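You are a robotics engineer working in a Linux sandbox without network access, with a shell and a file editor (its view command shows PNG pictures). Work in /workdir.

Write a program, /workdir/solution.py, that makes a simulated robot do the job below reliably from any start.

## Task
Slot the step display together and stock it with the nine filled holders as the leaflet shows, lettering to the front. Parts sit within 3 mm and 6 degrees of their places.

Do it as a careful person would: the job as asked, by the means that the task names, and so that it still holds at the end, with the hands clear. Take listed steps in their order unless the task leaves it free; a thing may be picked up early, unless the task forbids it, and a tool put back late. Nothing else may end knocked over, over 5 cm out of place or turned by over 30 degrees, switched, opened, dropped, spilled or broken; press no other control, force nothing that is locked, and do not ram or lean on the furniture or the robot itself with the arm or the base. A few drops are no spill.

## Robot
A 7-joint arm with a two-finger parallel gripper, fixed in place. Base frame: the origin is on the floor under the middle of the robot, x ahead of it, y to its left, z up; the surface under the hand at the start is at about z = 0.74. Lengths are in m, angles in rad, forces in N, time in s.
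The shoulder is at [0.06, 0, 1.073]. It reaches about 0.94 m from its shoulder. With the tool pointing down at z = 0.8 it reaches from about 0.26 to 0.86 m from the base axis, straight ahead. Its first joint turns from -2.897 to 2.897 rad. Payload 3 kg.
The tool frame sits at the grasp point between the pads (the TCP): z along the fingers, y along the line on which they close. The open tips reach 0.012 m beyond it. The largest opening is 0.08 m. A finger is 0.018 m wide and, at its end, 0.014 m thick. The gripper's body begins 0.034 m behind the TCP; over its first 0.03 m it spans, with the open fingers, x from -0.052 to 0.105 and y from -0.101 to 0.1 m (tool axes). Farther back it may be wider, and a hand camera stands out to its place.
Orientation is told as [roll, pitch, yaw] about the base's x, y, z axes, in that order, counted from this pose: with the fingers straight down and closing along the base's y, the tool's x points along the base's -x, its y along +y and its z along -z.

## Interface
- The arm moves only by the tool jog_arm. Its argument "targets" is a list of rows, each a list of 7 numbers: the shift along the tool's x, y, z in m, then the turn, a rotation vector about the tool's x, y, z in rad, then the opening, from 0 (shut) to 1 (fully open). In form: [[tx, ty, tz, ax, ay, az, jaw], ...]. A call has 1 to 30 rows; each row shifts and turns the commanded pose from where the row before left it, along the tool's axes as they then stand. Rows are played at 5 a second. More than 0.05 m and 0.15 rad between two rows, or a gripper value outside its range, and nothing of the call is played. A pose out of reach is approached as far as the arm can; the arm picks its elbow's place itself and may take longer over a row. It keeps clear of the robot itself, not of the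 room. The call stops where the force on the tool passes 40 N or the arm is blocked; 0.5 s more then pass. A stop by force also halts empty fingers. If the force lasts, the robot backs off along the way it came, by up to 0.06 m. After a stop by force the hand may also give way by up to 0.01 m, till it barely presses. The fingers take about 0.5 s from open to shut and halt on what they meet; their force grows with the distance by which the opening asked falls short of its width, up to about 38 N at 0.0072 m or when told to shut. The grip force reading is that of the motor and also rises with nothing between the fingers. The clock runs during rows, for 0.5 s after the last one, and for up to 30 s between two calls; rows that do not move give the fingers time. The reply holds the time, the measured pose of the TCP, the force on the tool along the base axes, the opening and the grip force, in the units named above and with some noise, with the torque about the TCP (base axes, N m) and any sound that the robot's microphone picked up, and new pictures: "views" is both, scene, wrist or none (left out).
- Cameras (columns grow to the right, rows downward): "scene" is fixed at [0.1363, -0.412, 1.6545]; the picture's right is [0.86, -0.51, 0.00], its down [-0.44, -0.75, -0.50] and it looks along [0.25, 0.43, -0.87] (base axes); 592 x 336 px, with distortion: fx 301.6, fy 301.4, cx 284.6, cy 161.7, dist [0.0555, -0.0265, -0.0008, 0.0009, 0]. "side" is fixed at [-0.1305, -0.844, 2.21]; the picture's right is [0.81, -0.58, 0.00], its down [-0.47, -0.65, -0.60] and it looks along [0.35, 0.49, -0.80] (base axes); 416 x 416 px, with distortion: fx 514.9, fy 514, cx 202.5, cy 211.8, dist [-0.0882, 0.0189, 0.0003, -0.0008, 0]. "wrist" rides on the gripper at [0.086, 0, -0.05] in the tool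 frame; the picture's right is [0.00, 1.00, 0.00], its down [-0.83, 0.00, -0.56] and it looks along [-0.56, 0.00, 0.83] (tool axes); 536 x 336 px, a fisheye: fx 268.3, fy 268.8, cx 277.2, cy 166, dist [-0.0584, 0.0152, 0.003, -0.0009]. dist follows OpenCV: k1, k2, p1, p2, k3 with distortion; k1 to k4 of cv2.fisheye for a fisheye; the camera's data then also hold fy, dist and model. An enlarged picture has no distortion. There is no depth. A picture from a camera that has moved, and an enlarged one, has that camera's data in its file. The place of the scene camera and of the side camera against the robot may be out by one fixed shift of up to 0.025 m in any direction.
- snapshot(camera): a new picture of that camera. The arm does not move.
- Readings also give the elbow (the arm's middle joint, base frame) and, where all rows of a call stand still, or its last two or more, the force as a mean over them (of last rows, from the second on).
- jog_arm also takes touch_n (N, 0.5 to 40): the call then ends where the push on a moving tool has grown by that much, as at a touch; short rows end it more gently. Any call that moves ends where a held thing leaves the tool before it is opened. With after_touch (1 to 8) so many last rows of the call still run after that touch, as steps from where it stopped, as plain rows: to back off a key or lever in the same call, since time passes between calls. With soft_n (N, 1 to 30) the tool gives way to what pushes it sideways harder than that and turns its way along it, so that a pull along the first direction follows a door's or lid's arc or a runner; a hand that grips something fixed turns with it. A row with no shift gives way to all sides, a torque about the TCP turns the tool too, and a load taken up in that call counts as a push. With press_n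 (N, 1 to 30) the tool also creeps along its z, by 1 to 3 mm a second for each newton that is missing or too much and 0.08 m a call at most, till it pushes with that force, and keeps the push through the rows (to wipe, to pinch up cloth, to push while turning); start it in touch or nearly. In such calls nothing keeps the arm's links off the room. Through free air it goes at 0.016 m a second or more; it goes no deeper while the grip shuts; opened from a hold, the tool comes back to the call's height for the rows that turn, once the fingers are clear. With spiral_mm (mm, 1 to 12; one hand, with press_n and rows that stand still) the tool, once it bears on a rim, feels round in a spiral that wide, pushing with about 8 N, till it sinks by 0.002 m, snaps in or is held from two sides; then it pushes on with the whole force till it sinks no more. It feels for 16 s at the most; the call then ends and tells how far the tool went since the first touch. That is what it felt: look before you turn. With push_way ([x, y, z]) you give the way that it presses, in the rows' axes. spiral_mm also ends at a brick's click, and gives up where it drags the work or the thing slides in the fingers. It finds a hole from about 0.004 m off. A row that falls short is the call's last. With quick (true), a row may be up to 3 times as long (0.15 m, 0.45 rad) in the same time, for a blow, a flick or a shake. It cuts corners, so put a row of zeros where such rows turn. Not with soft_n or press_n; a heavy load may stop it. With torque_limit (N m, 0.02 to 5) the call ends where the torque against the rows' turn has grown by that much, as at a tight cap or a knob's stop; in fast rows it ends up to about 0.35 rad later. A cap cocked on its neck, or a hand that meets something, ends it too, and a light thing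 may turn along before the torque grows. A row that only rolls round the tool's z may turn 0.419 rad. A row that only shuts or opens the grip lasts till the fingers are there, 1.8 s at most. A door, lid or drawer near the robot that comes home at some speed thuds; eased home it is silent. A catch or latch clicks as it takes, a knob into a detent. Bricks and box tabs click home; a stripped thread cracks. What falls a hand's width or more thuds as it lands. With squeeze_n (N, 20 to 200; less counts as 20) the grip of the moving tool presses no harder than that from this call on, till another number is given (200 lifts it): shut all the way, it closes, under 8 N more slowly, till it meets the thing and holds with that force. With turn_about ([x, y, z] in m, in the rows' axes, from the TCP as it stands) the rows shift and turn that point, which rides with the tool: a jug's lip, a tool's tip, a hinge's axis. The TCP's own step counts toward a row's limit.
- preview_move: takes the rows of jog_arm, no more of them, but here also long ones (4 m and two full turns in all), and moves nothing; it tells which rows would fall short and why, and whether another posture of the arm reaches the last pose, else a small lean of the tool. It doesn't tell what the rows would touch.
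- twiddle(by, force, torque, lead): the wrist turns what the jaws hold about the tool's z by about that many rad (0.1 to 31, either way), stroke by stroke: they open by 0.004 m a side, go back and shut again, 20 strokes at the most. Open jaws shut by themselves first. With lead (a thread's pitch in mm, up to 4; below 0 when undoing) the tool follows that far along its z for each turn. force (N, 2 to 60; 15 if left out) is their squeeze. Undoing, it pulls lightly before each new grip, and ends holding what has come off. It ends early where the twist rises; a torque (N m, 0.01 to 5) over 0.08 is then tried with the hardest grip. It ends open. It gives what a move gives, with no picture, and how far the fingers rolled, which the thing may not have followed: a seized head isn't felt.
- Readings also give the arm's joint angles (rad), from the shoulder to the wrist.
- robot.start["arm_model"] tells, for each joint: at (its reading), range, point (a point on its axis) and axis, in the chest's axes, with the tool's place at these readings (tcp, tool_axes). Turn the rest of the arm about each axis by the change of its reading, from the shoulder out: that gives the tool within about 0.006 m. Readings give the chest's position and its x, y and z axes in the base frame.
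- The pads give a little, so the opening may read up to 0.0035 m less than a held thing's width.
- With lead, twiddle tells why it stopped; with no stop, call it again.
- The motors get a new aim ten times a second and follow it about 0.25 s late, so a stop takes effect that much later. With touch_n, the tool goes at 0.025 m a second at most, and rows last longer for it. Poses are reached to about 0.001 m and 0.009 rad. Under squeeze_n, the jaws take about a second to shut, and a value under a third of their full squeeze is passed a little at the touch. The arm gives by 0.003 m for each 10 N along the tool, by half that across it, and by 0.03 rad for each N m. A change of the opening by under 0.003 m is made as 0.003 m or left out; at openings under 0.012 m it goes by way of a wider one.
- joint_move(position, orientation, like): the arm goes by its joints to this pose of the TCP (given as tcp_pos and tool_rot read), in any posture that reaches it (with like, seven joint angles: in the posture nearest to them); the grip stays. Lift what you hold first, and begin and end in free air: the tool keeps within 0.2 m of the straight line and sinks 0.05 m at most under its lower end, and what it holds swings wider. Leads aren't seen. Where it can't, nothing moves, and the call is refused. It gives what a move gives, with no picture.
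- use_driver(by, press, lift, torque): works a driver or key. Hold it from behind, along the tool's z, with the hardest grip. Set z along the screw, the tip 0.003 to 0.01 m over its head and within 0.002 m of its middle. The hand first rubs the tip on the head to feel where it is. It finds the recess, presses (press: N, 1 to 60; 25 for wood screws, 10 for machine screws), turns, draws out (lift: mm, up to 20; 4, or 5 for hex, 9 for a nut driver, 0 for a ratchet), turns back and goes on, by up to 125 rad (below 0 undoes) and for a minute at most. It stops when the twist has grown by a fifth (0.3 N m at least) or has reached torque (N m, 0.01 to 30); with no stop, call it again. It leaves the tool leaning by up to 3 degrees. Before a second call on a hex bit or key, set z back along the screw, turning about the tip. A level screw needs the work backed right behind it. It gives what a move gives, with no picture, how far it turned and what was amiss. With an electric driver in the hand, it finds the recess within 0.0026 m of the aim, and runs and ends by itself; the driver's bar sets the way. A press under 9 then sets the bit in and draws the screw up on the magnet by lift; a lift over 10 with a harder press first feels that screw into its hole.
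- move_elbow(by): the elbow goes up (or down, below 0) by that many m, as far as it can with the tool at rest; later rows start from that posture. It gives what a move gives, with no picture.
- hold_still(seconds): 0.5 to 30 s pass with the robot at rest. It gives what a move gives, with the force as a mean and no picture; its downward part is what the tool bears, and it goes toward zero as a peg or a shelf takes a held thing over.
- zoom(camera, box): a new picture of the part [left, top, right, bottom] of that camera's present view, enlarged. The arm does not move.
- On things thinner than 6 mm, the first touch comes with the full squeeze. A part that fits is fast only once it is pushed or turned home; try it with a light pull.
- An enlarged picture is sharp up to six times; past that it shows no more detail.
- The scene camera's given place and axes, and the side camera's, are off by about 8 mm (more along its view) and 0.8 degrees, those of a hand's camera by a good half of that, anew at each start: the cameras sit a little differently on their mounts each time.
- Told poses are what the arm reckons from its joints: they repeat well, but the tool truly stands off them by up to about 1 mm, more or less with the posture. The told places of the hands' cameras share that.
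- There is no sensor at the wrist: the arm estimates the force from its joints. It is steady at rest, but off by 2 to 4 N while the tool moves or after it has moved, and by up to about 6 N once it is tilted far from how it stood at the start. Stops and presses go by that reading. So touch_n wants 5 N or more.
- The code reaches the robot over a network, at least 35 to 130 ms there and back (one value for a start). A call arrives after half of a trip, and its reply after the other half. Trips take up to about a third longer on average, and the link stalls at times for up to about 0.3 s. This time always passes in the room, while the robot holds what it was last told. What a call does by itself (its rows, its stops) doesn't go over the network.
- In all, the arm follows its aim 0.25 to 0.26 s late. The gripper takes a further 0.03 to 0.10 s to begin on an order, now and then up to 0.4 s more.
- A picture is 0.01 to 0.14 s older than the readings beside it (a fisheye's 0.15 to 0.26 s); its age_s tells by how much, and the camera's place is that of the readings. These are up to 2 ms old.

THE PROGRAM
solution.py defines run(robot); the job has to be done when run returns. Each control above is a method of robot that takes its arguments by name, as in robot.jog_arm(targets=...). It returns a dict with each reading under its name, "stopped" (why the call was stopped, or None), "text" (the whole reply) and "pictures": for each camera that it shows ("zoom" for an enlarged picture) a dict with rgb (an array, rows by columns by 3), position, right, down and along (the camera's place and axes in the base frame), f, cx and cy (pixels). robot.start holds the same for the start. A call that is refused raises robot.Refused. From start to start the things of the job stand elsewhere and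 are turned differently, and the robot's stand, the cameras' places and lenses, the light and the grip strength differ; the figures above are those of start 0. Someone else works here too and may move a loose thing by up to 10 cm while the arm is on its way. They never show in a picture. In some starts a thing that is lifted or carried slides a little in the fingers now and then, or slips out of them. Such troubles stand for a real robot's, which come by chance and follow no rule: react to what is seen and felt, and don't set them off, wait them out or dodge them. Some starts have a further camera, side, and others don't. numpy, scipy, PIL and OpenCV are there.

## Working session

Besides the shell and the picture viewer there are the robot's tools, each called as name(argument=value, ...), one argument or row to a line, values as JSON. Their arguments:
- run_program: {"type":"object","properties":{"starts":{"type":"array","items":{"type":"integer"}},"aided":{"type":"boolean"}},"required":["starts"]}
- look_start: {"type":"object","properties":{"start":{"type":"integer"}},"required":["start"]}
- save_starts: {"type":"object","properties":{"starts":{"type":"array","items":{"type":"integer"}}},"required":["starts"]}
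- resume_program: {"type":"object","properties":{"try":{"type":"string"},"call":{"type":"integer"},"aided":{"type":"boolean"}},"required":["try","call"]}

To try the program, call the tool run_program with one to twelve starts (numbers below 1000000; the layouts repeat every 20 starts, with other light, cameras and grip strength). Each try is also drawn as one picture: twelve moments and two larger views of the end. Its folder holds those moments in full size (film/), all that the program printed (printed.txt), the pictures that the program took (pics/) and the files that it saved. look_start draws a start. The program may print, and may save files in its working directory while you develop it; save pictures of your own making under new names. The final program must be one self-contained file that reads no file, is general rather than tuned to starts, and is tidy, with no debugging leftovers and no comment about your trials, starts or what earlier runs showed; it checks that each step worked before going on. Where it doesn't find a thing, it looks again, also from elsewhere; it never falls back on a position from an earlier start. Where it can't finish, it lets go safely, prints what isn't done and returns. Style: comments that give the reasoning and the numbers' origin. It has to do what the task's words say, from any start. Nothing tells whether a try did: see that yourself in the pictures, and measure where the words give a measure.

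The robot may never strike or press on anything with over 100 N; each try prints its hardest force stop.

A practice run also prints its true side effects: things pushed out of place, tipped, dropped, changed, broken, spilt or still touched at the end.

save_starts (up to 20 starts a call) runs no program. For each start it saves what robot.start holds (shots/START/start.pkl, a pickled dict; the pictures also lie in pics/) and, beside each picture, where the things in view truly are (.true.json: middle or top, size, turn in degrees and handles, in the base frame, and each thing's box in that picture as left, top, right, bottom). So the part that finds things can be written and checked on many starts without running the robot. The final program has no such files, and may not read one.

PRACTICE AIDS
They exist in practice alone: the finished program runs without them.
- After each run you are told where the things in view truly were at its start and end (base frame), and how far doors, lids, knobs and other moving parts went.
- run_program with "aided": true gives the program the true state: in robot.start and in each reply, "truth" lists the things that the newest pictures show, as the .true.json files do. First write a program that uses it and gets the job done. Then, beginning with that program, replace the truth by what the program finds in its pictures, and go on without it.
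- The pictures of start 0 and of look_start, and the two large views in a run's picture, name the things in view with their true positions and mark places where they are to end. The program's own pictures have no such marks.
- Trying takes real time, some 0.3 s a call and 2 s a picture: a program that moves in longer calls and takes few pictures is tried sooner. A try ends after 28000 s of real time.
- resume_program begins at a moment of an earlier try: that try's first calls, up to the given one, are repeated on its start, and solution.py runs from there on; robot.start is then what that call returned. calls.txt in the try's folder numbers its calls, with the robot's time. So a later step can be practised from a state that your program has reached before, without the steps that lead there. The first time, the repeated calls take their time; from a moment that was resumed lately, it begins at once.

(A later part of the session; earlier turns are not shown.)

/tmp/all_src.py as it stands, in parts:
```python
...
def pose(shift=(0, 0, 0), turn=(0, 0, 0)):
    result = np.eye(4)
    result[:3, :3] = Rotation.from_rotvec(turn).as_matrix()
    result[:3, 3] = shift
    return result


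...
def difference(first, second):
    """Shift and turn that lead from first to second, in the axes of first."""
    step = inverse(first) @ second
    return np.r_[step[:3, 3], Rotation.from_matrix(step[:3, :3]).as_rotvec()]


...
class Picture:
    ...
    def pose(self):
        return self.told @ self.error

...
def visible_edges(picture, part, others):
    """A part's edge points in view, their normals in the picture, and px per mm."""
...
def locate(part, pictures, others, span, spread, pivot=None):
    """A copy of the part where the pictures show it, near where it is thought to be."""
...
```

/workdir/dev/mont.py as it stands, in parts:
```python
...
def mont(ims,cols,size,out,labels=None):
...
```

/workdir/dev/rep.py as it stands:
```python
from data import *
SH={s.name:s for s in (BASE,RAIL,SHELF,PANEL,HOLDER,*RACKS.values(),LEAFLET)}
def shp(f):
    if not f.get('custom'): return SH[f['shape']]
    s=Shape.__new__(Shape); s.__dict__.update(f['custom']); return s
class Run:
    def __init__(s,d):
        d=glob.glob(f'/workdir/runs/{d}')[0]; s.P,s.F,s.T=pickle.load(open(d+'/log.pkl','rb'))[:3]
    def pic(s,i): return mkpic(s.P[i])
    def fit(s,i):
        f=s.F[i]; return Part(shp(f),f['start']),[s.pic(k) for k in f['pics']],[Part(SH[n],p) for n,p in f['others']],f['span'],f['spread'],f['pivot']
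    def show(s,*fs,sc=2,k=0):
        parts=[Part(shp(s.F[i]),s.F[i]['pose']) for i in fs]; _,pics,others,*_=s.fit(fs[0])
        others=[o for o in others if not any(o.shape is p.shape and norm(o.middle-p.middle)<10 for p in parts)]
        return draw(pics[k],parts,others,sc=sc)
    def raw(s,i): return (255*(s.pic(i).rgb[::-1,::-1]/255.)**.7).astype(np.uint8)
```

run_program(
  starts=[0,3,5,6,8,9,11,12,14,15],
  aided=true,
)

```text
start 0: the program ran to its end; ended at 764 s after 430 calls; force stops 0; side effects: none; picture: runs/022_start0/film.png
truly, at the start (base frame, m): stepped side panel middle [0.577, 0.296, 0.797], turned -180.0 degrees; stepped side panel middle [0.622, 0.296, 0.797], turned -180.0 degrees; name board middle [0.342, 0.034, 0.759], turned -90.0 degrees; pocket shelf middle [0.35, 0.302, 0.758], turned -90.0 degrees; filled gift holder middle [0.477, -0.228, 0.804], turned -92.0 degrees; filled gift holder middle [0.377, -0.146, 0.804], turned -85.0 degrees; filled gift holder middle [0.577, -0.31, 0.804], turned -78.0 degrees; notched rail middle [0.378, 0.034, 0.759], turned -90.0 degrees; pocket shelf middle [0.43, 0.302, 0.758], turned -90.0 degrees; filled gift holder middle [0.377, -0.31, 0.804], turned -96.0 degrees; filled gift holder middle [0.574, -0.163, 0.804], turned 3.0 degrees; filled gift holder middle [0.37, -0.235, 0.804], turned 178.0 degrees; notched rail middle [0.414, 0.034, 0.759], turned -90.0 degrees; pocket shelf middle [0.51, 0.302, 0.758], turned -90.0 degrees; filled gift holder middle [0.477, -0.31, 0.804], turned -100.0 degrees; filled gift holder middle [0.577, -0.228, 0.804], turned -93.0 degrees
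truly, at the end (base frame, m): stepped side panel middle [0.544, -0.059, 0.801], turned -90.0 degrees; stepped side panel middle [0.544, 0.128, 0.801], turned -90.0 degrees; name board middle [0.469, 0.035, 0.775], turned -90.0 degrees; pocket shelf middle [0.35, 0.302, 0.758], turned -90.0 degrees; filled gift holder middle [0.477, -0.228, 0.804], turned -92.0 degrees; filled gift holder middle [0.377, -0.146, 0.804], turned -85.0 degrees; filled gift holder middle [0.577, -0.31, 0.804], turned -78.0 degrees; notched rail middle [0.378, 0.034, 0.759], turned -90.0 degrees; pocket shelf middle [0.43, 0.302, 0.758], turned -90.0 degrees; filled gift holder middle [0.377, -0.31, 0.804], turned -96.0 degrees; filled gift holder middle [0.574, -0.163, 0.804], turned 3.0 degrees; filled gift holder middle [0.37, -0.235, 0.804], turned 178.0 degrees; notched rail middle [0.414, 0.034, 0.759], turned -90.0 degrees; pocket shelf middle [0.51, 0.302, 0.758], turned -90.0 degrees; filled gift holder middle [0.477, -0.31, 0.804], turned -100.0 degrees; filled gift holder middle [0.577, -0.228, 0.804], turned -93.0 degrees
seated 2

start 3: the program ran to its end; ended at 2077 s after 871 calls; force stops 0; side effects: none; picture: runs/022_start3/film.png
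truly, at the start (base frame, m): stepped side panel middle [0.627, 0.296, 0.797], turned -180.0 degrees; stepped side panel middle [0.672, 0.296, 0.797], turned -180.0 degrees; name board middle [0.392, 0.034, 0.759], turned -90.0 degrees; pocket shelf middle [0.4, 0.302, 0.758], turned -90.0 degrees; filled gift holder middle [0.527, -0.228, 0.804], turned -92.0 degrees; filled gift holder middle [0.427, -0.146, 0.804], turned -85.0 degrees; filled gift holder middle [0.627, -0.31, 0.804], turned -78.0 degrees; notched rail middle [0.428, 0.034, 0.759], turned -90.0 degrees; pocket shelf middle [0.48, 0.302, 0.758], turned -90.0 degrees; filled gift holder middle [0.444, -0.311, 0.804], turned 140.0 degrees; filled gift holder middle [0.62, -0.14, 0.804], turned 78.0 degrees; filled gift holder middle [0.442, -0.211, 0.804], turned -91.0 degrees; notched rail middle [0.464, 0.034, 0.759], turned -90.0 degrees; pocket shelf middle [0.56, 0.302, 0.758], turned -90.0 degrees; filled gift holder middle [0.527, -0.31, 0.804], turned -100.0 degrees; filled gift holder middle [0.627, -0.228, 0.804], turned -93.0 degrees
truly, at the end (base frame, m): stepped side panel middle [0.594, -0.059, 0.801], turned -90.0 degrees; stepped side panel middle [0.594, 0.127, 0.801], turned -90.0 degrees; name board middle [0.519, 0.034, 0.775], turned -90.0 degrees; pocket shelf middle [0.594, 0.035, 0.82], turned -90.0 degrees; filled gift holder middle [0.527, -0.228, 0.804], turned -92.0 degrees; filled gift holder middle [0.427, -0.146, 0.804], turned -85.0 degrees; filled gift holder middle [0.627, -0.31, 0.804], turned -78.0 degrees; notched rail middle [0.631, 0.035, 0.831], turned -90.0 degrees; pocket shelf middle [0.538, 0.034, 0.792], turned -90.0 degrees; filled gift holder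 middle [0.444, -0.311, 0.804], turned 140.0 degrees; filled gift holder middle [0.62, -0.14, 0.804], turned 78.0 degrees; filled gift holder middle [0.442, -0.211, 0.804], turned -91.0 degrees; notched rail middle [0.575, 0.034, 0.803], turned -90.0 degrees; pocket shelf middle [0.65, 0.035, 0.848], turned -90.0 degrees; filled gift holder middle [0.527, -0.31, 0.804], turned -100.0 degrees; filled gift holder middle [0.627, -0.228, 0.804], turned -93.0 degrees
solution.py:715: RuntimeWarning: divide by zero encountered in divide
  return (seen[..., :2] / seen[..., 2:] * picture.focal + picture.middle).astype(np.float32)
solution.py:720: RuntimeWarning: invalid value encountered in subtract
  agreement = (field[..., 0] * (dy ** 2 - dx ** 2) - field[..., 1] * 2 * dx * dy) / (dx ** 2 + dy ** 2 + 0.01)
solution.py:720: RuntimeWarning: invalid value encountered in multiply
  agreement = (field[..., 0] * (dy ** 2 - dx ** 2) - field[..., 1] * 2 * dx * dy) / (dx ** 2 + dy ** 2 + 0.01)
seated 7

start 5: the program ran to its end; ended at 2334 s after 1121 calls; force stops 0; side effects: none; picture: runs/022_start5/film.png
truly, at the start (base frame, m): stepped side panel middle [0.305, 0.723, 0.797], turned -135.0 degrees; stepped side panel middle [0.337, 0.755, 0.797], turned -135.0 degrees; name board middle [0.324, 0.372, 0.759], turned -45.0 degrees; pocket shelf middle [0.14, 0.567, 0.758], turned -45.0 degrees; filled gift holder middle [0.605, 0.282, 0.804], turned -47.0 degrees; filled gift holder middle [0.476, 0.27, 0.804], turned -40.0 degrees; filled gift holder middle [0.733, 0.295, 0.804], turned -33.0 degrees; notched rail middle [0.349, 0.397, 0.759], turned -45.0 degrees; pocket shelf middle [0.197, 0.624, 0.758], turned -45.0 degrees; filled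 gift holder middle [0.592, 0.154, 0.804], turned -51.0 degrees; filled gift holder middle [0.617, 0.411, 0.804], turned -44.0 degrees; filled gift holder middle [0.534, 0.212, 0.804], turned -37.0 degrees; notched rail middle [0.375, 0.423, 0.759], turned -45.0 degrees; pocket shelf middle [0.253, 0.68, 0.758], turned -45.0 degrees; filled gift holder middle [0.68, 0.216, 0.804], turned 66.0 degrees; filled gift holder middle [0.675, 0.353, 0.804], turned -48.0 degrees
truly, at the end (base frame, m): stepped side panel middle [0.532, 0.449, 0.801], turned -45.0 degrees; stepped side panel middle [0.4, 0.58, 0.801], turned -45.0 degrees; name board middle [0.413, 0.461, 0.775], turned -45.0 degrees; pocket shelf middle [0.426, 0.475, 0.792], turned -45.0 degrees; filled gift holder middle [0.607, 0.283, 0.804], turned -52.0 degrees; filled gift holder middle [0.486, 0.294, 0.804], turned 104.0 degrees; filled gift holder middle [0.733, 0.295, 0.804], turned -33.0 degrees; notched rail middle [0.492, 0.541, 0.831], turned -45.0 degrees; pocket shelf middle [0.465, 0.515, 0.82], turned -45.0 degrees; filled gift holder middle [0.458, 0.426, 0.815], turned -45.0 degrees; filled gift holder middle [0.314, 0.575, 0.763], turned 144.0 degrees; filled gift holder middle [0.481, 0.531, 0.868], turned -45.0 degrees; notched rail middle [0.453, 0.501, 0.803], turned -45.0 degrees; pocket shelf middle [0.505, 0.555, 0.848], turned -45.0 degrees; filled gift holder middle [0.606, 0.574, 0.782], turned -46.0 degrees; filled gift holder middle [0.565, 0.616, 0.781], turned -46.0 degrees
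seated 9

start 6: the program ran to its end; ended at 947 s after 542 calls; force stops 0; side effects: none; picture: runs/022_start6/film.png
truly, at the start (base frame, m): stepped side panel middle [0.163, 0.653, 0.797], turned -135.0 degrees; stepped side panel middle [0.195, 0.684, 0.797], turned -135.0 degrees; name board middle [0.182, 0.301, 0.759], turned -45.0 degrees; pocket shelf middle [-0.001, 0.496, 0.758], turned -45.0 degrees; filled gift holder middle [0.463, 0.212, 0.804], turned -47.0 degrees; filled gift holder middle [0.315, 0.198, 0.804], turned 137.0 degrees; filled gift holder middle [0.592, 0.224, 0.804], turned -33.0 degrees; notched rail middle [0.208, 0.327, 0.759], turned -45.0 degrees; pocket shelf middle [0.055, 0.553, 0.758], turned -45.0 degrees; filled gift holder middle [0.433, 0.093, 0.804], turned -134.0 degrees; filled gift holder middle [0.476, 0.34, 0.804], turned -44.0 degrees; filled gift holder middle [0.378, 0.126, 0.804], turned -172.0 degrees; notched rail middle [0.233, 0.352, 0.759], turned -45.0 degrees; pocket shelf middle [0.112, 0.61, 0.758], turned -45.0 degrees; filled gift holder middle [0.521, 0.154, 0.804], turned -55.0 degrees; filled gift holder middle [0.534, 0.282, 0.804], turned -48.0 degrees
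truly, at the end (base frame, m): stepped side panel middle [0.391, 0.379, 0.801], turned -45.0 degrees; stepped side panel middle [0.26, 0.51, 0.801], turned -45.0 degrees; name board middle [0.273, 0.392, 0.775], turned -45.0 degrees; pocket shelf middle [0.325, 0.444, 0.82], turned -45.0 degrees; filled gift holder middle [0.463, 0.212, 0.804], turned -47.0 degrees; filled gift holder middle [0.315, 0.198, 0.804], turned 137.0 degrees; filled gift holder middle [0.592, 0.224, 0.804], turned -33.0 degrees; notched rail middle [0.352, 0.47, 0.831], turned -45.0 degrees; pocket shelf middle [0.253, 0.367, 0.775], turned -45.0 degrees; filled gift holder middle [0.433, 0.093, 0.804], turned -134.0 degrees; filled gift holder middle [0.476, 0.34, 0.804], turned -44.0 degrees; filled gift holder middle [0.378, 0.126, 0.804], turned -172.0 degrees; notched rail middle [0.312, 0.431, 0.803], turned -45.0 degrees; pocket shelf middle [0.365, 0.484, 0.848], turned -45.0 degrees; filled gift holder middle [0.521, 0.154, 0.804], turned -55.0 degrees; filled gift holder middle [0.534, 0.282, 0.804], turned -48.0 degrees
seated 7

start 8: the program ran to its end; ended at 552 s after 318 calls; force stops 0; side effects: none; picture: runs/022_start8/film.png
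truly, at the start (base frame, m): stepped side panel middle [0.269, 0.688, 0.797], turned -135.0 degrees; stepped side panel middle [0.301, 0.72, 0.797], turned -135.0 degrees; name board middle [0.289, 0.337, 0.759], turned -45.0 degrees; pocket shelf middle [0.105, 0.532, 0.758], turned -45.0 degrees; filled gift holder middle [0.569, 0.247, 0.804], turned -47.0 degrees; filled gift holder middle [0.455, 0.245, 0.804], turned 24.0 degrees; filled gift holder middle [0.698, 0.26, 0.804], turned -33.0 degrees; notched rail middle [0.314, 0.362, 0.759], turned -45.0 degrees; pocket shelf middle [0.161, 0.588, 0.758], turned -45.0 degrees; filled gift holder middle [0.557, 0.118, 0.804], turned -51.0 degrees; filled gift holder middle [0.582, 0.376, 0.804], turned -44.0 degrees; filled gift holder middle [0.499, 0.176, 0.804], turned -37.0 degrees; notched rail middle [0.339, 0.387, 0.759], turned -45.0 degrees; pocket shelf middle [0.218, 0.645, 0.758], turned -45.0 degrees; filled gift holder middle [0.638, 0.205, 0.804], turned -140.0 degrees; filled gift holder middle [0.64, 0.318, 0.804], turned -48.0 degrees
truly, at the end (base frame, m): stepped side panel middle [0.497, 0.414, 0.801], turned -45.0 degrees; stepped side panel middle [0.365, 0.545, 0.801], turned -45.0 degrees; name board middle [0.378, 0.427, 0.775], turned -45.0 degrees; pocket shelf middle [0.105, 0.532, 0.758], turned -45.0 degrees; filled gift holder middle [0.569, 0.247, 0.804], turned -47.0 degrees; filled gift holder middle [0.455, 0.245, 0.804], turned 24.0 degrees; filled gift holder middle [0.698, 0.26, 0.804], turned -33.0 degrees; notched rail middle [0.418, 0.467, 0.803], turned -45.0 degrees; pocket shelf middle [0.161, 0.588, 0.758], turned -45.0 degrees; filled gift holder middle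 [0.557, 0.118, 0.804], turned -51.0 degrees; filled gift holder middle [0.582, 0.376, 0.804], turned -44.0 degrees; filled gift holder middle [0.499, 0.176, 0.804], turned -37.0 degrees; notched rail middle [0.339, 0.387, 0.759], turned -45.0 degrees; pocket shelf middle [0.218, 0.645, 0.758], turned -45.0 degrees; filled gift holder middle [0.638, 0.205, 0.804], turned -140.0 degrees; filled gift holder middle [0.64, 0.318, 0.804], turned -48.0 degrees
seated 4

start 9: the program ran to its end; ended at 1418 s after 706 calls; force stops 0; side effects: none; picture: runs/022_start9/film.png
truly, at the start (base frame, m): stepped side panel middle [0.234, 0.794, 0.797], turned -135.0 degrees; stepped side panel middle [0.266, 0.826, 0.797], turned -135.0 degrees; name board middle [0.253, 0.443, 0.759], turned -45.0 degrees; pocket shelf middle [0.069, 0.638, 0.758], turned -45.0 degrees; filled gift holder middle [0.534, 0.353, 0.804], turned -47.0 degrees; filled gift holder middle [0.42, 0.351, 0.804], turned -88.0 degrees; filled gift holder middle [0.661, 0.352, 0.804], turned -67.0 degrees; notched rail middle [0.279, 0.468, 0.759], turned -45.0 degrees; pocket shelf middle [0.126, 0.694, 0.758], turned -45.0 degrees; filled gift holder middle [0.521, 0.224, 0.804], turned -51.0 degrees; filled gift holder middle [0.536, 0.492, 0.804], turned -138.0 degrees; filled gift holder middle [0.463, 0.282, 0.804], turned -37.0 degrees; notched rail middle [0.304, 0.494, 0.759], turned -45.0 degrees; pocket shelf middle [0.182, 0.751, 0.758], turned -45.0 degrees; filled gift holder middle [0.592, 0.295, 0.804], turned -55.0 degrees; filled gift holder middle [0.605, 0.424, 0.804], turned -48.0 degrees
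truly, at the end (base frame, m): stepped side panel middle [0.464, 0.518, 0.801], turned -45.0 degrees; stepped side panel middle [0.333, 0.65, 0.801], turned -45.0 degrees; name board middle [0.344, 0.532, 0.775], turned -45.0 degrees; pocket shelf middle [0.399, 0.583, 0.821], turned -45.0 degrees; filled gift holder middle [0.534, 0.353, 0.804], turned -47.0 degrees; filled gift holder middle [0.42, 0.351, 0.804], turned -88.0 degrees; filled gift holder middle [0.661, 0.351, 0.804], turned -66.0 degrees; notched rail middle [0.426, 0.609, 0.831], turned -45.0 degrees; pocket shelf middle [0.44, 0.621, 0.849], turned -45.0 degrees; filled gift holder middle [0.521, 0.224, 0.804], turned -51.0 degrees; filled gift holder middle [0.536, 0.492, 0.804], turned -138.0 degrees; filled gift holder middle [0.463, 0.282, 0.804], turned -37.0 degrees; notched rail middle [0.385, 0.571, 0.803], turned -45.0 degrees; pocket shelf middle [0.312, 0.535, 0.772], turned -43.0 degrees; filled gift holder middle [0.592, 0.295, 0.804], turned -55.0 degrees; filled gift holder middle [0.605, 0.424, 0.804], turned -48.0 degrees
seated 7

start 11: the program ran to its end; ended at 1519 s after 840 calls; force stops 0; side effects: none; picture: runs/022_start11/film.png
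truly, at the start (base frame, m): stepped side panel middle [0.34, 0.688, 0.797], turned -135.0 degrees; stepped side panel middle [0.372, 0.72, 0.797], turned -135.0 degrees; name board middle [0.359, 0.337, 0.759], turned -45.0 degrees; pocket shelf middle [0.175, 0.532, 0.758], turned -45.0 degrees; filled gift holder middle [0.64, 0.247, 0.804], turned -47.0 degrees; filled gift holder middle [0.511, 0.234, 0.804], turned -40.0 degrees; filled gift holder middle [0.769, 0.26, 0.804], turned -33.0 degrees; notched rail middle [0.385, 0.362, 0.759], turned -45.0 degrees; pocket shelf middle [0.232, 0.588, 0.758], turned -45.0 degrees; filled gift holder middle [0.627, 0.118, 0.804], turned -51.0 degrees; filled gift holder middle [0.653, 0.376, 0.804], turned -44.0 degrees; filled gift holder middle [0.576, 0.182, 0.804], turned 17.0 degrees; notched rail middle [0.41, 0.387, 0.759], turned -45.0 degrees; pocket shelf middle [0.289, 0.645, 0.758], turned -45.0 degrees; filled gift holder middle [0.698, 0.189, 0.804], turned -55.0 degrees; filled gift holder middle [0.718, 0.328, 0.804], turned -27.0 degrees
truly, at the end (base frame, m): stepped side panel middle [0.568, 0.414, 0.801], turned -45.0 degrees; stepped side panel middle [0.436, 0.546, 0.801], turned -45.0 degrees; name board middle [0.449, 0.427, 0.775], turned -45.0 degrees; pocket shelf middle [0.462, 0.441, 0.792], turned -45.0 degrees; filled gift holder middle [0.667, 0.212, 0.804], turned -15.0 degrees; filled gift holder middle [0.511, 0.234, 0.804], turned -40.0 degrees; filled gift holder middle [0.769, 0.26, 0.804], turned -33.0 degrees; notched rail middle [0.529, 0.506, 0.831], turned -45.0 degrees; pocket shelf middle [0.502, 0.48, 0.82], turned -45.0 degrees; filled gift holder middle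 [0.502, 0.48, 0.878], turned -45.0 degrees; filled gift holder middle [0.614, 0.288, 0.771], turned -104.0 degrees; filled gift holder middle [0.461, 0.52, 0.878], turned -45.0 degrees; notched rail middle [0.489, 0.466, 0.803], turned -45.0 degrees; pocket shelf middle [0.542, 0.519, 0.848], turned -45.0 degrees; filled gift holder middle [0.542, 0.52, 0.906], turned -45.0 degrees; filled gift holder middle [0.501, 0.561, 0.906], turned -45.0 degrees
seated 13

start 12: the program ran to its end; ended at 869 s after 457 calls; force stops 0; side effects: none; picture: runs/022_start12/film.png
truly, at the start (base frame, m): stepped side panel middle [0.305, 0.653, 0.797], turned -135.0 degrees; stepped side panel middle [0.337, 0.684, 0.797], turned -135.0 degrees; name board middle [0.324, 0.301, 0.759], turned -45.0 degrees; pocket shelf middle [0.14, 0.496, 0.758], turned -45.0 degrees; filled gift holder middle [0.605, 0.212, 0.804], turned -47.0 degrees; filled gift holder middle [0.468, 0.211, 0.804], turned 121.0 degrees; filled gift holder middle [0.733, 0.224, 0.804], turned -33.0 degrees; notched rail middle [0.349, 0.327, 0.759], turned -45.0 degrees; pocket shelf middle [0.197, 0.553, 0.758], turned -45.0 degrees; filled gift holder middle [0.592, 0.083, 0.804], turned -51.0 degrees; filled gift holder middle [0.617, 0.34, 0.804], turned -44.0 degrees; filled gift holder middle [0.534, 0.141, 0.804], turned -37.0 degrees; notched rail middle [0.375, 0.352, 0.759], turned -45.0 degrees; pocket shelf middle [0.253, 0.61, 0.758], turned -45.0 degrees; filled gift holder middle [0.663, 0.154, 0.804], turned -55.0 degrees; filled gift holder middle [0.675, 0.282, 0.804], turned -48.0 degrees
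truly, at the end (base frame, m): stepped side panel middle [0.532, 0.379, 0.801], turned -45.0 degrees; stepped side panel middle [0.401, 0.51, 0.801], turned -45.0 degrees; name board middle [0.414, 0.392, 0.775], turned -45.0 degrees; pocket shelf middle [0.14, 0.496, 0.758], turned -45.0 degrees; filled gift holder middle [0.605, 0.212, 0.804], turned -47.0 degrees; filled gift holder middle [0.468, 0.211, 0.804], turned 121.0 degrees; filled gift holder middle [0.733, 0.224, 0.804], turned -33.0 degrees; notched rail middle [0.453, 0.431, 0.803], turned -45.0 degrees; pocket shelf middle [0.197, 0.553, 0.758], turned -45.0 degrees; filled gift holder middle [0.592, 0.083, 0.804], turned -51.0 degrees; filled gift holder middle [0.617, 0.34, 0.804], turned -44.0 degrees; filled gift holder middle [0.534, 0.141, 0.804], turned -37.0 degrees; notched rail middle [0.493, 0.471, 0.831], turned -45.0 degrees; pocket shelf middle [0.441, 0.425, 0.819], turned -45.0 degrees; filled gift holder middle [0.663, 0.154, 0.804], turned -55.0 degrees; filled gift holder middle [0.675, 0.282, 0.804], turned -48.0 degrees
seated 4

start 14: the program ran to its end; ended at 1580 s after 875 calls; force stops 0; side effects: none; picture: runs/022_start14/film.png
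truly, at the start (base frame, m): stepped side panel middle [0.199, 0.688, 0.797], turned -135.0 degrees; stepped side panel middle [0.231, 0.72, 0.797], turned -135.0 degrees; name board middle [0.218, 0.337, 0.759], turned -45.0 degrees; pocket shelf middle [0.034, 0.532, 0.758], turned -45.0 degrees; filled gift holder middle [0.499, 0.247, 0.804], turned -47.0 degrees; filled gift holder middle [0.382, 0.244, 0.804], turned -143.0 degrees; filled gift holder middle [0.61, 0.268, 0.804], turned 21.0 degrees; notched rail middle [0.243, 0.362, 0.759], turned -45.0 degrees; pocket shelf middle [0.091, 0.588, 0.758], turned -45.0 degrees; filled gift holder middle [0.486, 0.118, 0.804], turned -51.0 degrees; filled gift holder middle [0.511, 0.376, 0.804], turned -44.0 degrees; filled gift holder middle [0.428, 0.176, 0.804], turned -37.0 degrees; notched rail middle [0.269, 0.387, 0.759], turned -45.0 degrees; pocket shelf middle [0.147, 0.645, 0.758], turned -45.0 degrees; filled gift holder middle [0.557, 0.189, 0.804], turned -55.0 degrees; filled gift holder middle [0.569, 0.318, 0.804], turned -48.0 degrees
truly, at the end (base frame, m): stepped side panel middle [0.426, 0.413, 0.801], turned -45.0 degrees; stepped side panel middle [0.294, 0.545, 0.801], turned -45.0 degrees; name board middle [0.307, 0.426, 0.775], turned -45.0 degrees; pocket shelf middle [0.321, 0.439, 0.792], turned -45.0 degrees; filled gift holder middle [0.499, 0.247, 0.804], turned -47.0 degrees; filled gift holder middle [0.382, 0.244, 0.804], turned -143.0 degrees; filled gift holder middle [0.61, 0.268, 0.804], turned 21.0 degrees; notched rail middle [0.386, 0.505, 0.831], turned -45.0 degrees; pocket shelf middle [0.36, 0.479, 0.82], turned -45.0 degrees; filled gift holder middle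 [0.359, 0.479, 0.878], turned -45.0 degrees; filled gift holder middle [0.149, 0.5, 0.804], turned -165.0 degrees; filled gift holder middle [0.318, 0.52, 0.878], turned -45.0 degrees; notched rail middle [0.347, 0.466, 0.803], turned -45.0 degrees; pocket shelf middle [0.399, 0.518, 0.848], turned -45.0 degrees; filled gift holder middle [0.44, 0.478, 0.906], turned -45.0 degrees; filled gift holder middle [0.399, 0.519, 0.906], turned -45.0 degrees
seated 13

start 15: the program ran to its end; ended at 1329 s after 616 calls; force stops 0; side effects: none; picture: runs/022_start15/film.png
truly, at the start (base frame, m): stepped side panel middle [0.305, 0.723, 0.797], turned -135.0 degrees; stepped side panel middle [0.337, 0.755, 0.797], turned -135.0 degrees; name board middle [0.324, 0.372, 0.759], turned -45.0 degrees; pocket shelf middle [0.14, 0.567, 0.758], turned -45.0 degrees; filled gift holder middle [0.605, 0.282, 0.804], turned -47.0 degrees; filled gift holder middle [0.47, 0.252, 0.804], turned -135.0 degrees; filled gift holder middle [0.733, 0.295, 0.804], turned -33.0 degrees; notched rail middle [0.349, 0.397, 0.759], turned -45.0 degrees; pocket shelf middle [0.197, 0.624, 0.758], turned -45.0 degrees; filled gift holder middle [0.592, 0.154, 0.804], turned -51.0 degrees; filled gift holder middle [0.62, 0.422, 0.804], turned 102.0 degrees; filled gift holder middle [0.534, 0.212, 0.804], turned -37.0 degrees; notched rail middle [0.375, 0.423, 0.759], turned -45.0 degrees; pocket shelf middle [0.253, 0.68, 0.758], turned -45.0 degrees; filled gift holder middle [0.663, 0.224, 0.804], turned -55.0 degrees; filled gift holder middle [0.668, 0.34, 0.804], turned -79.0 degrees
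truly, at the end (base frame, m): stepped side panel middle [0.533, 0.45, 0.801], turned -45.0 degrees; stepped side panel middle [0.401, 0.581, 0.801], turned -45.0 degrees; name board middle [0.414, 0.462, 0.775], turned -45.0 degrees; pocket shelf middle [0.423, 0.471, 0.798], turned -45.0 degrees; filled gift holder middle [0.605, 0.282, 0.804], turned -47.0 degrees; filled gift holder middle [0.47, 0.252, 0.804], turned -134.0 degrees; filled gift holder middle [0.733, 0.295, 0.804], turned -33.0 degrees; notched rail middle [0.493, 0.542, 0.831], turned -45.0 degrees; pocket shelf middle [0.197, 0.624, 0.758], turned -45.0 degrees; filled gift holder middle [0.592, 0.154, 0.804], turned -51.0 degrees; filled gift holder middle [0.62, 0.422, 0.804], turned 102.0 degrees; filled gift holder middle [0.534, 0.212, 0.804], turned -37.0 degrees; notched rail middle [0.453, 0.502, 0.803], turned -45.0 degrees; pocket shelf middle [0.267, 0.676, 0.758], turned -44.0 degrees; filled gift holder middle [0.663, 0.224, 0.804], turned -55.0 degrees; filled gift holder middle [0.668, 0.34, 0.804], turned -79.0 degrees
seated 4
```

```bash
cd /workdir; for s in 0 8; do echo "--- $s"; dev/ev 022 $s 30 "placed rail" | grep -v "side panel" | head -14; done; for s in 12 15; do echo "--- $s"; dev/ev 022 $s 60 "placed rail" | sed -n '/DROP/,$p' | head -18; done
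```

```text
--- 0
p24 f111 !! SETBACK no part for the front rail is in sight and in reach
p32 f142 !! SETBACK no part for the front rail is in sight and in reach
p40 f173 !! SETBACK no part for the front rail is in sight and in reach
p50 f204 !! SETBACK no part for the front rail is in sight and in reach
p61 f235 == front rail 410
p67 f263  placed rail 0.73 0.78 [0.28 0.02 -0.03 0.29 -0.76 -2.63] 3.51
p67 f263 !! SETBACK no part for the middle rail is in sight and in reach
p75 f278  placed rail 0.77 0.94 [0.42 0.37 -0.00 0.12 -0.14 -0.30] 0.16
p75 f292 !! SETBACK no part for the middle rail is in sight and in reach
p83 f307  placed rail 0.71 0.85 [0.43 0.39 -0.09 0.22 -0.02 0.24] 0.38
p83 f321 !! SETBACK no part for the middle rail is in sight and in reach
p93 f336  placed rail 0.76 0.92 [0.49 0.45 -0.05 0.21 -0.04 -0.30] 0.27
p93 f350 !! SETBACK no part for the middle rail is in sight and in reach
p103 f365  placed rail 0.78 0.94 [0.40 0.42 -0.05 0.10 -0.05 -0.54] 0.37
--- 8
p25 f112 == front rail 197
p32 f127  placed rail 0.88 0.89 [0.30 0.69 0.03 0.22 -0.01 -0.40] 2.94
p32 f127 == middle rail 244
p38 f139  placed rail 0.88 0.89 [0.10 0.05 0.04 -0.12 -0.01 2.72] 1.41
p38 f139 !! SETBACK no part for the back rail is in sight and in reach
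p46 f154  placed rail 0.79 0.82 [-0.53 0.01 -0.02 0.03 0.02 -0.36] 1.95
p46 f155  placed rail 0.81 0.81 [-0.24 1.29 -0.03 1.73 0.10 -0.52] 0.57
p46 f168 !! SETBACK no part for the back rail is in sight and in reach
p54 f183  placed rail 0.89 0.89 [0.28 0.16 0.01 0.48 0.02 0.86] 0.40
p54 f184  placed rail 0.87 0.87 [0.56 0.11 0.12 0.20 0.09 0.36] 0.41
p54 f197 !! SETBACK no part for the back rail is in sight and in reach
p64 f212  placed rail 0.94 0.92 [0.32 -0.02 0.04 0.42 0.02 1.04] 0.58
p64 f213  placed rail 0.90 0.90 [0.61 -0.03 0.16 0.12 0.10 0.43] 0.59
p64 f226 !! SETBACK no part for the back rail is in sight and in reach
--- 12
p53 f187 == DROP shelf 32 [-17 -4.48 113]
p67 f236  SEARCH shelf plain 0.78 [-30 4.42 61] [0.87 -0.00 0.49] 
p69 f249  placed rail 0.83 0.92 [0.28 0.57 -0.03 0.43 0.16 0.26] 0.23
p69 f250  placed rail 0.00 0.00 [0.00 -0.00 0.00 0.00 0.00 -0.00] 0.00
p69 f251  placed rail 0.93 0.94 [0.33 0.69 0.11 0.70 -3.94 -1.14] 0.47
p77 f303  SEARCH rail plain 0.74 [-66 -7.89 -8.54] [0.66 0.01 0.75] 
p77 f303 !! no rescue shelf 8
p77 f303 !! no rescue rail 0
p77 f303 !! no rescue rail 0
p77 f303 !! SETBACK no part for the middle rail is in sight and in reach
p85 f319  placed rail 0.82 0.89 [0.31 0.31 -0.01 0.09 0.22 0.31] 0.24
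p85 f320  placed rail 0.92 0.93 [0.33 0.48 0.10 0.01 -4.03 -1.22] 0.60
p85 f320 !! no rescue shelf 8
p85 f320 !! no rescue rail 0
p85 f320 !! no rescue rail 0
p85 f320 !! SETBACK no part for the middle rail is in sight and in reach
p95 f336  placed rail 0.85 0.92 [0.32 0.46 -0.04 0.37 0.24 0.28] 0.19
p95 f337  placed rail 0.93 0.94 [0.34 0.60 0.09 0.41 -3.98 -1.16] 0.44
--- 15
```

```bash
cd /workdir && for s in 0 8; do echo "--- $s"; grep -E "found rail| mat " runs/022_start$s/log.txt | sed -E 's/([0-9]{2})\.[0-9]+/\1/g' | cut -c1-90 | head -9; done; grep -n "def survey" -A28 src_v1/f_bench.py; dev/ev 022 15 22
```

```text
--- 0
c2 p0 f-1 mat [360 808] 0.66
c5 p1 f-1 mat [336 792] 0.43
c41 p13 f27 mat [336 792] 0.60
c41 p13 f31   found rail plain 0.83 0.39 [-165 0.23 14 -0.00 0.00 -0.01]
c41 p13 f32   found rail plain 0.82 0.40 [-129 0.45 14 0.00 -0.00 -0.01]
c41 p13 f33   found rail plain 0.66 0.41 [-166 0.33 14 0.00 0.00 -0.01]
c41 p13 f34   found rail plain 0.65 0.40 [-130 0.45 14 0.00 -0.00 -0.01]
c41 p13 f35   found rail plain 0.63 0.29 [-129 32 14 0.00 -0.00 -0.02]
c41 p13 f36   found rail green 0.62 0.42 [-202 0.35 14 0.00 0.00 -0.01]
--- 8
c2 p0 f-1 mat [362 803] 0.53
c5 p1 f-1 mat [333 786] 0.40
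c41 p13 f27 mat [339 791] 0.58
c41 p13 f31   found rail plain 0.76 0.44 [-165 -0.57 13 0.00 0.00 0.00]
c41 p13 f32   found rail plain 0.70 0.41 [-129 -0.78 13 -0.00 -0.00 0.00]
c41 p13 f33   found rail plain 0.61 0.33 [-129 -28 13 -0.00 0.00 0.00]
c41 p13 f34   found rail plain 0.60 0.35 [-165 -33 13 0.00 0.00 0.00]
c41 p13 f35   found rail plain 0.60 0.34 [-166 -15 13 -0.00 0.00 0.00]
c41 p13 f36   found rail green 0.59 0.48 [-202 -0.39 13 -0.00 -0.00 0.00]
169:    def survey(self, pictures):
170-        """Find all the loose parts afresh: first those that are plain to see, then the rest."""
171-        self.parts = self.without(*self.loose)
172-        plan = Plan(pictures, self.mat, np.add(MAT_SIZE, 160), 2.0)
173-        doubtful = []
174-        for shape in KIT:
175-            if not self.missing(shape):
176-                continue
177-            # The shelves come laid on battens.
178-            matches = plan.matches(shape, standing(shape, self.floor + 8 * (shape is SHELF)))
179-            for match in itertools.islice(distinct(filter(self.vacant, matches), 8), self.missing(shape) + 12):
180-                part = self.identify(match, pictures)
181-                note("  found", shape.name, part.colour, match.support, part.support, difference(self.base.pose, part.pose))  #D
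182-                (self.parts if part.support > SEEN else doubtful).append(part)
183-                if not self.missing(shape):
184-                    break
185-        for part in sorted(doubtful, key=lambda part: -part.support):
186-            if part.support > GLIMPSED and self.missing(part.shape) and self.vacant(part):
187-                self.parts.append(part)
188-
189-    def missing(self, shape):
190-        return KIT[shape] - sum(part.shape is shape for part in self.parts)
191-
192-    def vacant(self, match):
193-        return not any(overlapping(match, part) for part in self.parts)
194-
195-    def face_lettering_forward(self, board):
196-        """Turn the name board's frame so that its front is the lettered face."""
197-        spots = np.stack(np.meshgrid([-2.0], np.arange(-80, 80, 0.5), np.arange(-20, -5, 1.0)), axis=-1)[:, 0]
p13 f100 == right side panel 59
p19 f120 !! SETBACK no part for the left side panel is in sight and in reach
p27 f154 !! SETBACK no part for the left side panel is in sight and in reach
p35 f185 == RESCUE to left side panel 56 0.15 0.15
p44 f220 == front rail 352
p50 f240 == middle rail 392
p56 f276 == back rail 431
p62 f296 == back shelf 468
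p64 f307 !! SETBACK stopped in row 21: the held thing left the tool
p78 f342  SEARCH shelf plain 0.76 [-126 113 3.72] [-0.00 0.05 1.00] 
p80 f357 !! no rescue shelf 0
p80 f357 == back shelf 599
p82 f360 !! SETBACK stopped in row 6: the held thing left the tool
p96 f416  SEARCH shelf plain 0.50 [-21 7.99 28] [0.91 0.00 -0.42] 
p100 f442  SEARCH shelf plain 0.35 [-28 20 41] [0.98 -0.16 0.13] 
p108 f494  SEARCH shelf plain 0.47 [-22 3.39 27] [0.92 0.00 -0.39] 
p112 f520  SEARCH shelf plain 0.38 [-94 264 9.58] [-1.00 -0.01 -0.00] 
p120 f572  SEARCH shelf plain 0.83 [-61 -1.81 40] [-0.24 0.00 -0.97] 
p126 f613  SEARCH rail plain 0.42 [-90 241 -7.36] [-0.19 0.05 0.98] 
p134 f665  SEARCH rail plain 0.92 [-18 -0.13 45] [0.00 0.00 1.00] 
p134 f665 !! no rescue rail 0
p134 f665 !! no rescue shelf 0
```

```bash
cd /workdir && for d in runs/017_* runs/022_*; do echo -n "${d:5} "; grep -E "found rail" $d/log.txt | head -2 | awk '{printf "%s/%s ", $7,$8}'; grep -E "found side" $d/log.txt | head -3 | awk '{printf " P%s/%s ", $8,$9}'; echo; done; cat > /tmp/v.py <<'E'
from rep import *
R=Run('022_start0')
mont([R.show(31,32,k=k,sc=2) for k in (2,3)]+[R.raw(10),R.raw(11)],2,640,'/tmp/a.png')
part,pics,others,span,spread,piv=R.fit(31)
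for p in pics: print(locate(part,[p],others,span,spread).support, p.edge_noise, len(visible_edges(p,part,others)[0]))
E
dev/py /tmp/v.py
```

```text
017_start10819 0.86/0.66 0.86/0.62  P0.51/0.74  P0.29/0.72 
017_start11920 0.87/0.51 0.87/0.57  P0.51/0.65  P0.35/0.61 
017_start2001 0.87/0.58 0.87/0.67  P0.47/0.74  P0.25/0.16  P0.24/0.22 
017_start3102 0.86/0.82 0.86/0.78  P0.51/0.78  P0.37/0.77 
017_start4204 0.86/0.83 0.86/0.84  P0.50/0.80  P0.27/0.77 
017_start5309 0.85/0.58 0.84/0.58  P0.48/0.77  P0.27/0.21  P0.26/0.74 
017_start6412 0.86/0.80 0.85/0.74  P0.50/0.77  P0.32/0.70 
017_start7514 0.86/0.65 0.86/0.64  P0.47/0.78  P0.26/0.75 
017_start8615 0.86/0.81 0.86/0.81  P0.48/0.78  P0.26/0.74 
017_start9718 0.86/0.73 0.86/0.66  P0.52/0.76  P0.33/0.73  P0.29/0.21 
022_start0 0.83/0.39 0.82/0.40  P0.52/0.65  P0.36/0.61 
022_start11 0.87/0.79 0.86/0.79  P0.53/0.74  P0.27/0.73 
022_start12 0.86/0.39 0.86/0.42  P0.50/0.67  P0.30/0.66 
022_start14 0.87/0.74 0.87/0.74  P0.51/0.79  P0.33/0.77 
022_start15 0.56/0.50 0.51/0.50  P0.43/0.51  P0.31/0.23  P0.30/0.19 
022_start3 0.87/0.68 0.87/0.64  P0.54/0.72  P0.36/0.68 
022_start5 0.56/0.59 0.52/0.62  P0.45/0.57  P0.24/0.23  P0.23/0.18 
022_start6 0.87/0.75 0.87/0.78  P0.53/0.78  P0.34/0.75 
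022_start8 0.76/0.44 0.70/0.41  P0.45/0.62  P0.29/0.25  P0.29/0.60 
022_start9 0.83/0.47 0.83/0.43  P0.48/0.65  P0.33/0.19  P0.32/0.22 
0.6906107835446268 2.4732726815361397 110
0.6898882299860251 2.4514883447928897 147
0.7265032667980909 2.5226647660573533 257
0.7400243442962895 2.5598063055508975 252
0.6942115409118714 2.633812678182123 130
0.7594402450842194 2.490579406339091 164
```

View /tmp/a.png

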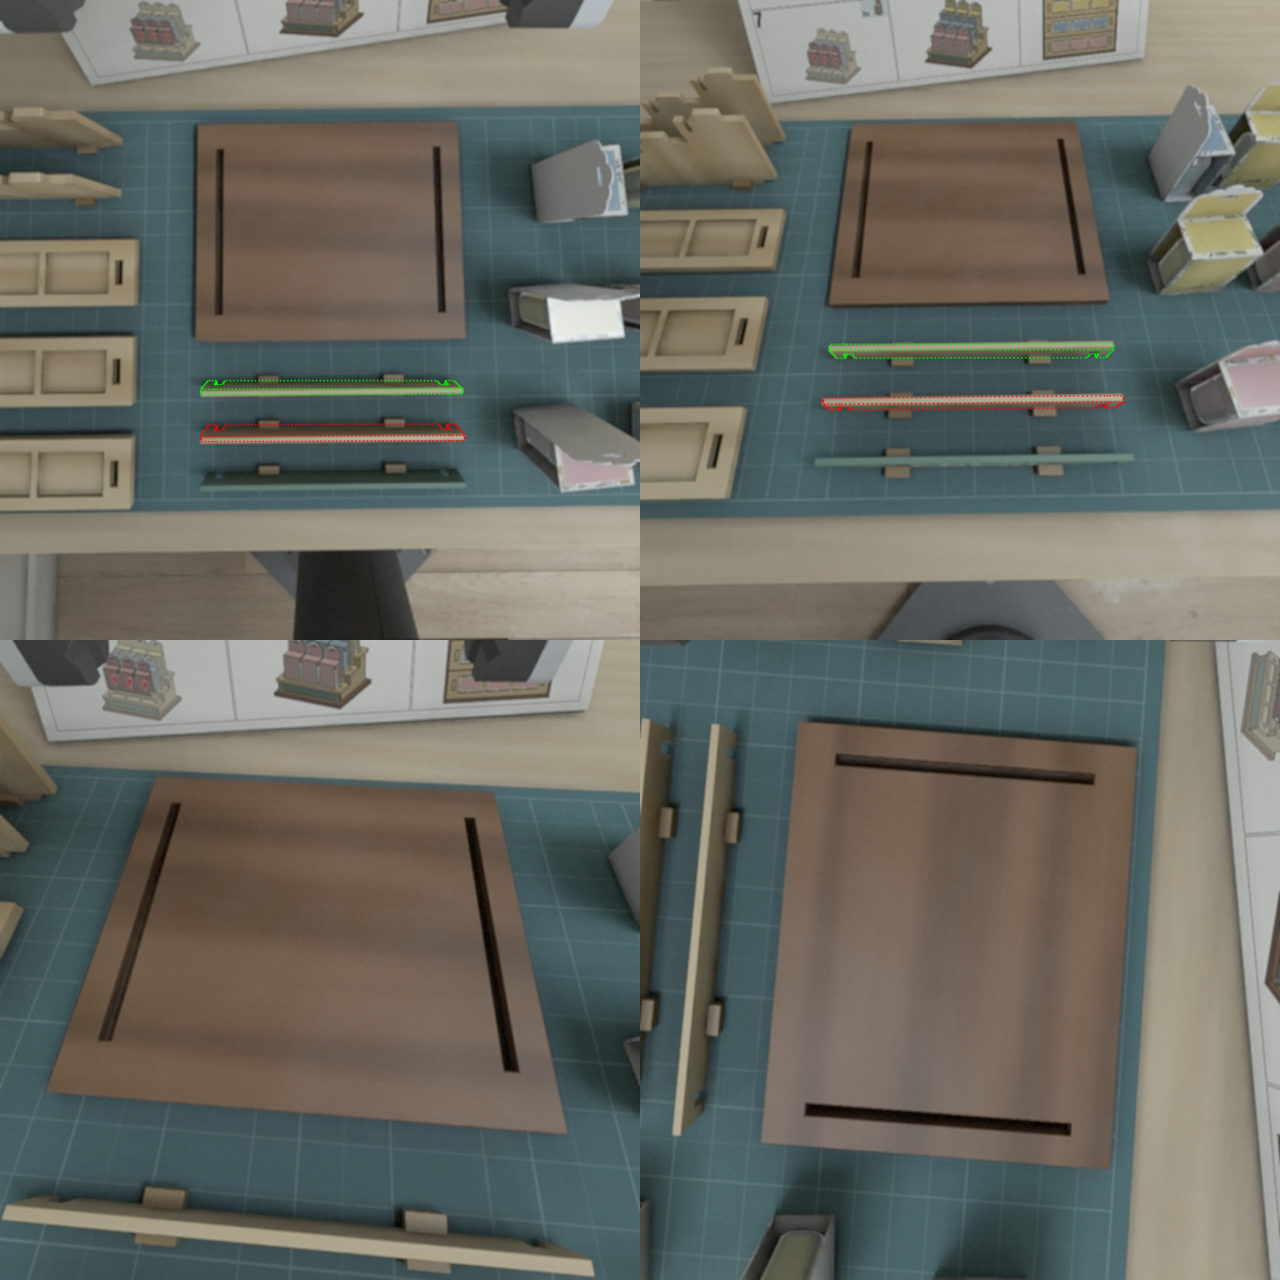

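```bash
cd /workdir && for d in runs/017_* runs/022_*; do echo -n "${d:5} "; grep -E "calib" $d/log.txt | head -1 | sed -E 's/.*calib \[[^]]*\]//' | tr '\n' ' '; grep -c unsettled $d/log.txt; done; diff <(sed -n '/def find_base/,/def fit_display/p' src_v1/f_bench.py) <(sed -n '/def find_base/,/def fit_display/p' src/f_bench.py); sed -n '/def travel/,/def lower/p' src_v1/f_bench.py; diff src_v1/e_arm.py src/e_arm.py | head -60
```

```text
017_start10819  [0.76 3.86 -4.31 3.71 1.99 -7.11] 0.20 1.56 1
017_start11920  [-0.80 3.46 6.16 -7.03 -5.91 8.86] 0.19 0.74 5
017_start2001  [-1.84 -1.05 -9.47 -2.62 -3.28 2.86] 0.23 1.00 6
017_start3102  [-2.83 -0.64 2.13 -3.69 0.50 3.99] 0.13 1.70 3
017_start4204  [0.66 3.33 -3.34 0.03 -1.01 5.11] 0.15 1.45 0
017_start5309  [5.44 -3.60 10.17 -2.10 2.67 4.27] 0.19 0.66 1
017_start6412  [7.82 0.67 2.77 -3.67 -8.08 -10.39] 0.16 0.44 3
017_start7514  [-2.52 -3.29 6.54 6.95 2.60 2.78] 0.08 0.40 1
017_start8615  [2.15 -3.00 4.89 5.78 2.49 7.88] 0.13 4.77 5
017_start9718  [2.46 -1.21 -4.13 1.35 -1.84 -1.57] 0.18 0.70 0
022_start0  [-5.29 -0.39 5.83 7.35 1.36 3.57] 0.16 4.23 1
022_start11  [-1.92 2.22 -2.88 2.69 1.17 2.18] 0.14 0.65 2
022_start12  [1.44 1.19 1.36 -0.27 -1.35 3.77] 0.16 0.55 0
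022_start14  [-0.45 -0.33 -11.90 0.59 2.28 -1.51] 0.20 1.03 9
022_start15  [0.86 2.22 -6.21 -3.27 -7.62 7.68] 0.20 1.32 5
022_start3  [2.86 0.66 -10.87 3.77 1.64 1.53] 0.15 0.57 1
022_start5  [-1.90 0.70 -5.11 -5.69 -4.52 10.53] 0.26 0.93 17
022_start6  [0.82 -0.42 4.13 -3.96 -2.41 -2.11] 0.13 0.49 3
022_start8  [1.82 -5.15 1.15 -0.51 -7.30 11.98] 0.18 0.50 2
022_start9  [5.48 -1.65 -0.98 5.33 1.15 -9.48] 0.24 0.89 1
5c5
<             matches = Plan([picture], self.mat, MAT_SIZE, 4.0).matches(BASE, standing(BASE, MAT_Z))
---
>             matches = Plan([picture], self.mat, np.add(MAT_SIZE, 30), 4.0).matches(BASE, standing(BASE, MAT_Z))
20c20,22
<         self.base, self.parts = base, [base]
---
>         self.base, mat = base, find_mat(pictures)
>         self.mat = at_height(self.mat if mat is None else mat, self.floor)
>         self.parts = [base, Part(LEAFLET, self.mat)]
    def travel(self, goal):
        """Up, across and down as far as is clear, pausing at the corners so that they aren't cut."""
        start, goal = self.arm.tool, at_height(goal, max(goal[2, 3], self.clear_height(goal)))
        limit = max(stretch(start), stretch(goal), EASY_STRETCH)
        height = max(self.clear_height(drawn_in(tool, limit)) for tool in [start, *between(start, goal, 20)])
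        up, over = (at_height(tool, max(height, tool[2, 3])) for tool in (start, goal))
        limit = max(stretch(up), stretch(over), EASY_STRETCH)
        self.arm.go(up, up, *(drawn_in(tool, limit) for tool in between(up, over, 36)), over, goal)

    def lower(self, goal):
34,37c34,36
<     axis = tool[:3, 2]
<     line = tool[:3, 3] - 207 * axis - SHOULDER
<     along = line @ axis
<     return np.hypot(along, norm(line - along * axis) - 88)
---
>     axis = tool[..., :3, 2]
>     line = tool[..., :3, 3] - 207 * axis - SHOULDER
>     return np.hypot((line * axis).sum(axis=-1), norm(np.cross(line, axis)) - 88)
89,90c88
<     def go(self, *goals, step=40.0, rest=0, **options):
<         """Move through the goals, step mm a row. Tells whether it ended at an expected touch."""
---
>     def way(self, goals, step):
94c92,94
<         way += [way[-1]] * rest
---
>         return way
> 
>     def rows(self, way):
96c96
<         rows = [[*(difference(a, b) * scale).tolist(), min(self.opening / FULL_OPENING, 1.0)]
---
>         return [[*(difference(a, b) * scale).tolist(), min(self.opening / FULL_OPENING, 1.0)]
97a98,112
> 
>     def reaches(self, *goals):
>         """Whether the arm could go through the goals from where it is."""
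>         way = self.way(goals, 200.0)
>         stride = len(way) // 20 + 1
>         kept = [tool for index, tool in enumerate(way)
>                 if index % stride == 0 or any(np.allclose(tool, goal) for goal in goals)]
>         text = self.robot.preview_move(targets=self.rows(kept))["text"]
>         note("   preview", text[:200].replace("\n", " "))  #D
>         return "every row is in reach" in text
> 
>     def go(self, *goals, step=40.0, rest=0, **options):
>         """Move through the goals, step mm a row. Tells whether it ended at an expected touch."""
>         way = self.way(goals, step)
>         rows = self.rows(way + [way[-1]] * rest)
```

```bash
cd /workdir && cat > /tmp/v.py <<'E'
from rep import *
for name in ('022_start0','022_start12','022_start15','022_start5','017_start11920','017_start3102'):
    R=Run(name); k=[i for i,f in enumerate(R.F) if f['shape']=='rail'][0]
    part,pics,others,span,spread,piv=R.fit(k); part.pose=R.F[k]['pose']; base=others[0]
    print(name, 'base z',base.pose[2,3].round(1), 'rail in base',difference(base.pose,part.pose)[:3])
    print('  rail',*[difference(part.pose,locate(part,[p],others,(5,5,0,0,0,0),(5,5,.01,.001,.001,.1)).pose)[:2].round(1) for p in pics])
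    print('  base',*[difference(base.pose,locate(base,[p],others,(5,5,0,0,0,0),(5,5,.01,.001,.001,.1)).pose)[:2].round(1) for p in pics])
    print('  same error',[np.allclose(p.error,pics[0].error) for p in pics][-1], np.allclose(R.pic(14).error,pics[0].error))
E
dev/py /tmp/v.py; grep -m6 unsettled runs/022_start5/log.txt
```

```text
022_start0 base z 756.0 rail in base [-165.78    0.23   14.35]
  rail [1.5 0.1] [1.1 0. ] [-0.4  0.2] [0.1 0.3] [-1.3  0.4] [-1.8 -0.1]
  base [1.6 0.2] [0.8 0.3] [-0.4  0.4] [0.4 0.5] [-1.2  0.4] [-1.6  0.4]
  same error True True
022_start12 base z 757.1 rail in base [-130.32   -0.86   14.61]
  rail [-1.4 -0.3] [-1.3  0. ] [0.7 0.1] [0.1 0.1] [1.9 0.3] [2.  0.4]
  base [-1.5 -1.3] [-1.3 -1.1] [ 0.4 -0.7] [-0.1 -0.7] [ 1.7 -0.4] [ 1.8 -0.3]
  same error True True
022_start15 base z 755.8 rail in base [-166.46   -0.84   14.12]
  rail [-3.  -0.7] [-2.9  0.1] [0.  0.1] [ 0.  -0.2] [3.6 1. ] [3.1 0.5]
  base [-3.8 -1.1] [-3.3 -0.9] [-0.2 -0.6] [-0.4 -0.9] [ 3.5 -0.3] [ 3.1 -0.3]
  same error True True
022_start5 base z 756.8 rail in base [-166.37   -1.15   14.59]
  rail [-3.4 -0.1] [-3.1  0.2] [-0.   0.3] [ 0.1 -0.2] [3.4 0.6] [3.4 0. ]
  base [-3.9 -1.4] [-3.5 -1. ] [-0.3 -0.7] [-0.1 -1.1] [ 3.7 -0.3] [ 3.2 -0.7]
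  same error True True
017_start11920 base z 756.1 rail in base [-129.94   -0.23   14.87]
  rail [-0.9 -0.3] [-1.2  0.7] [-0.   0.5] [ 0.  -0.4] [ 1.3 -0. ] [1.  0.3]
  base [-0.7 -0.8] [-1.4  0. ] [-0.1  0.4] [ 0.5 -0.5] [ 1.8 -0.1] [1.  0.2]
  same error True True
017_start3102 base z 756.8 rail in base [-166.16   -0.24   13.95]
  rail [ 0.1 -0.4] [ 0.1 -0.3] [ 0.  -0.1] [-0.   0.1] [-0.   0.5] [-0.1  0.1]
  base [ 0.2 -0.6] [ 0.3 -0.6] [-0.  -0.2] [-0.1 -0.2] [-0.2 -0. ] [-0.3  0.2]
  same error True True
c91 p20 f96    unsettled [-0.42 0.01 1.10 0.01 1.00 -9.00]
c95 p21 f107    unsettled [-0.00 0.00 0.10 -3.05 7.99 9.01]
c108 p23 f112    unsettled [-0.57 -0.13 -0.60 -0.00 -0.00 0.00]
c263 p55 f237    unsettled [-0.00 -0.28 0.30 -2.00 -1.98 3.01]
c434 p96 f401    unsettled [-0.35 0.78 0.00 -0.00 1.00 -0.00]
c484 p107 f462    unsettled [0.21 -0.07 0.70 -0.00 0.00 0.00]
```

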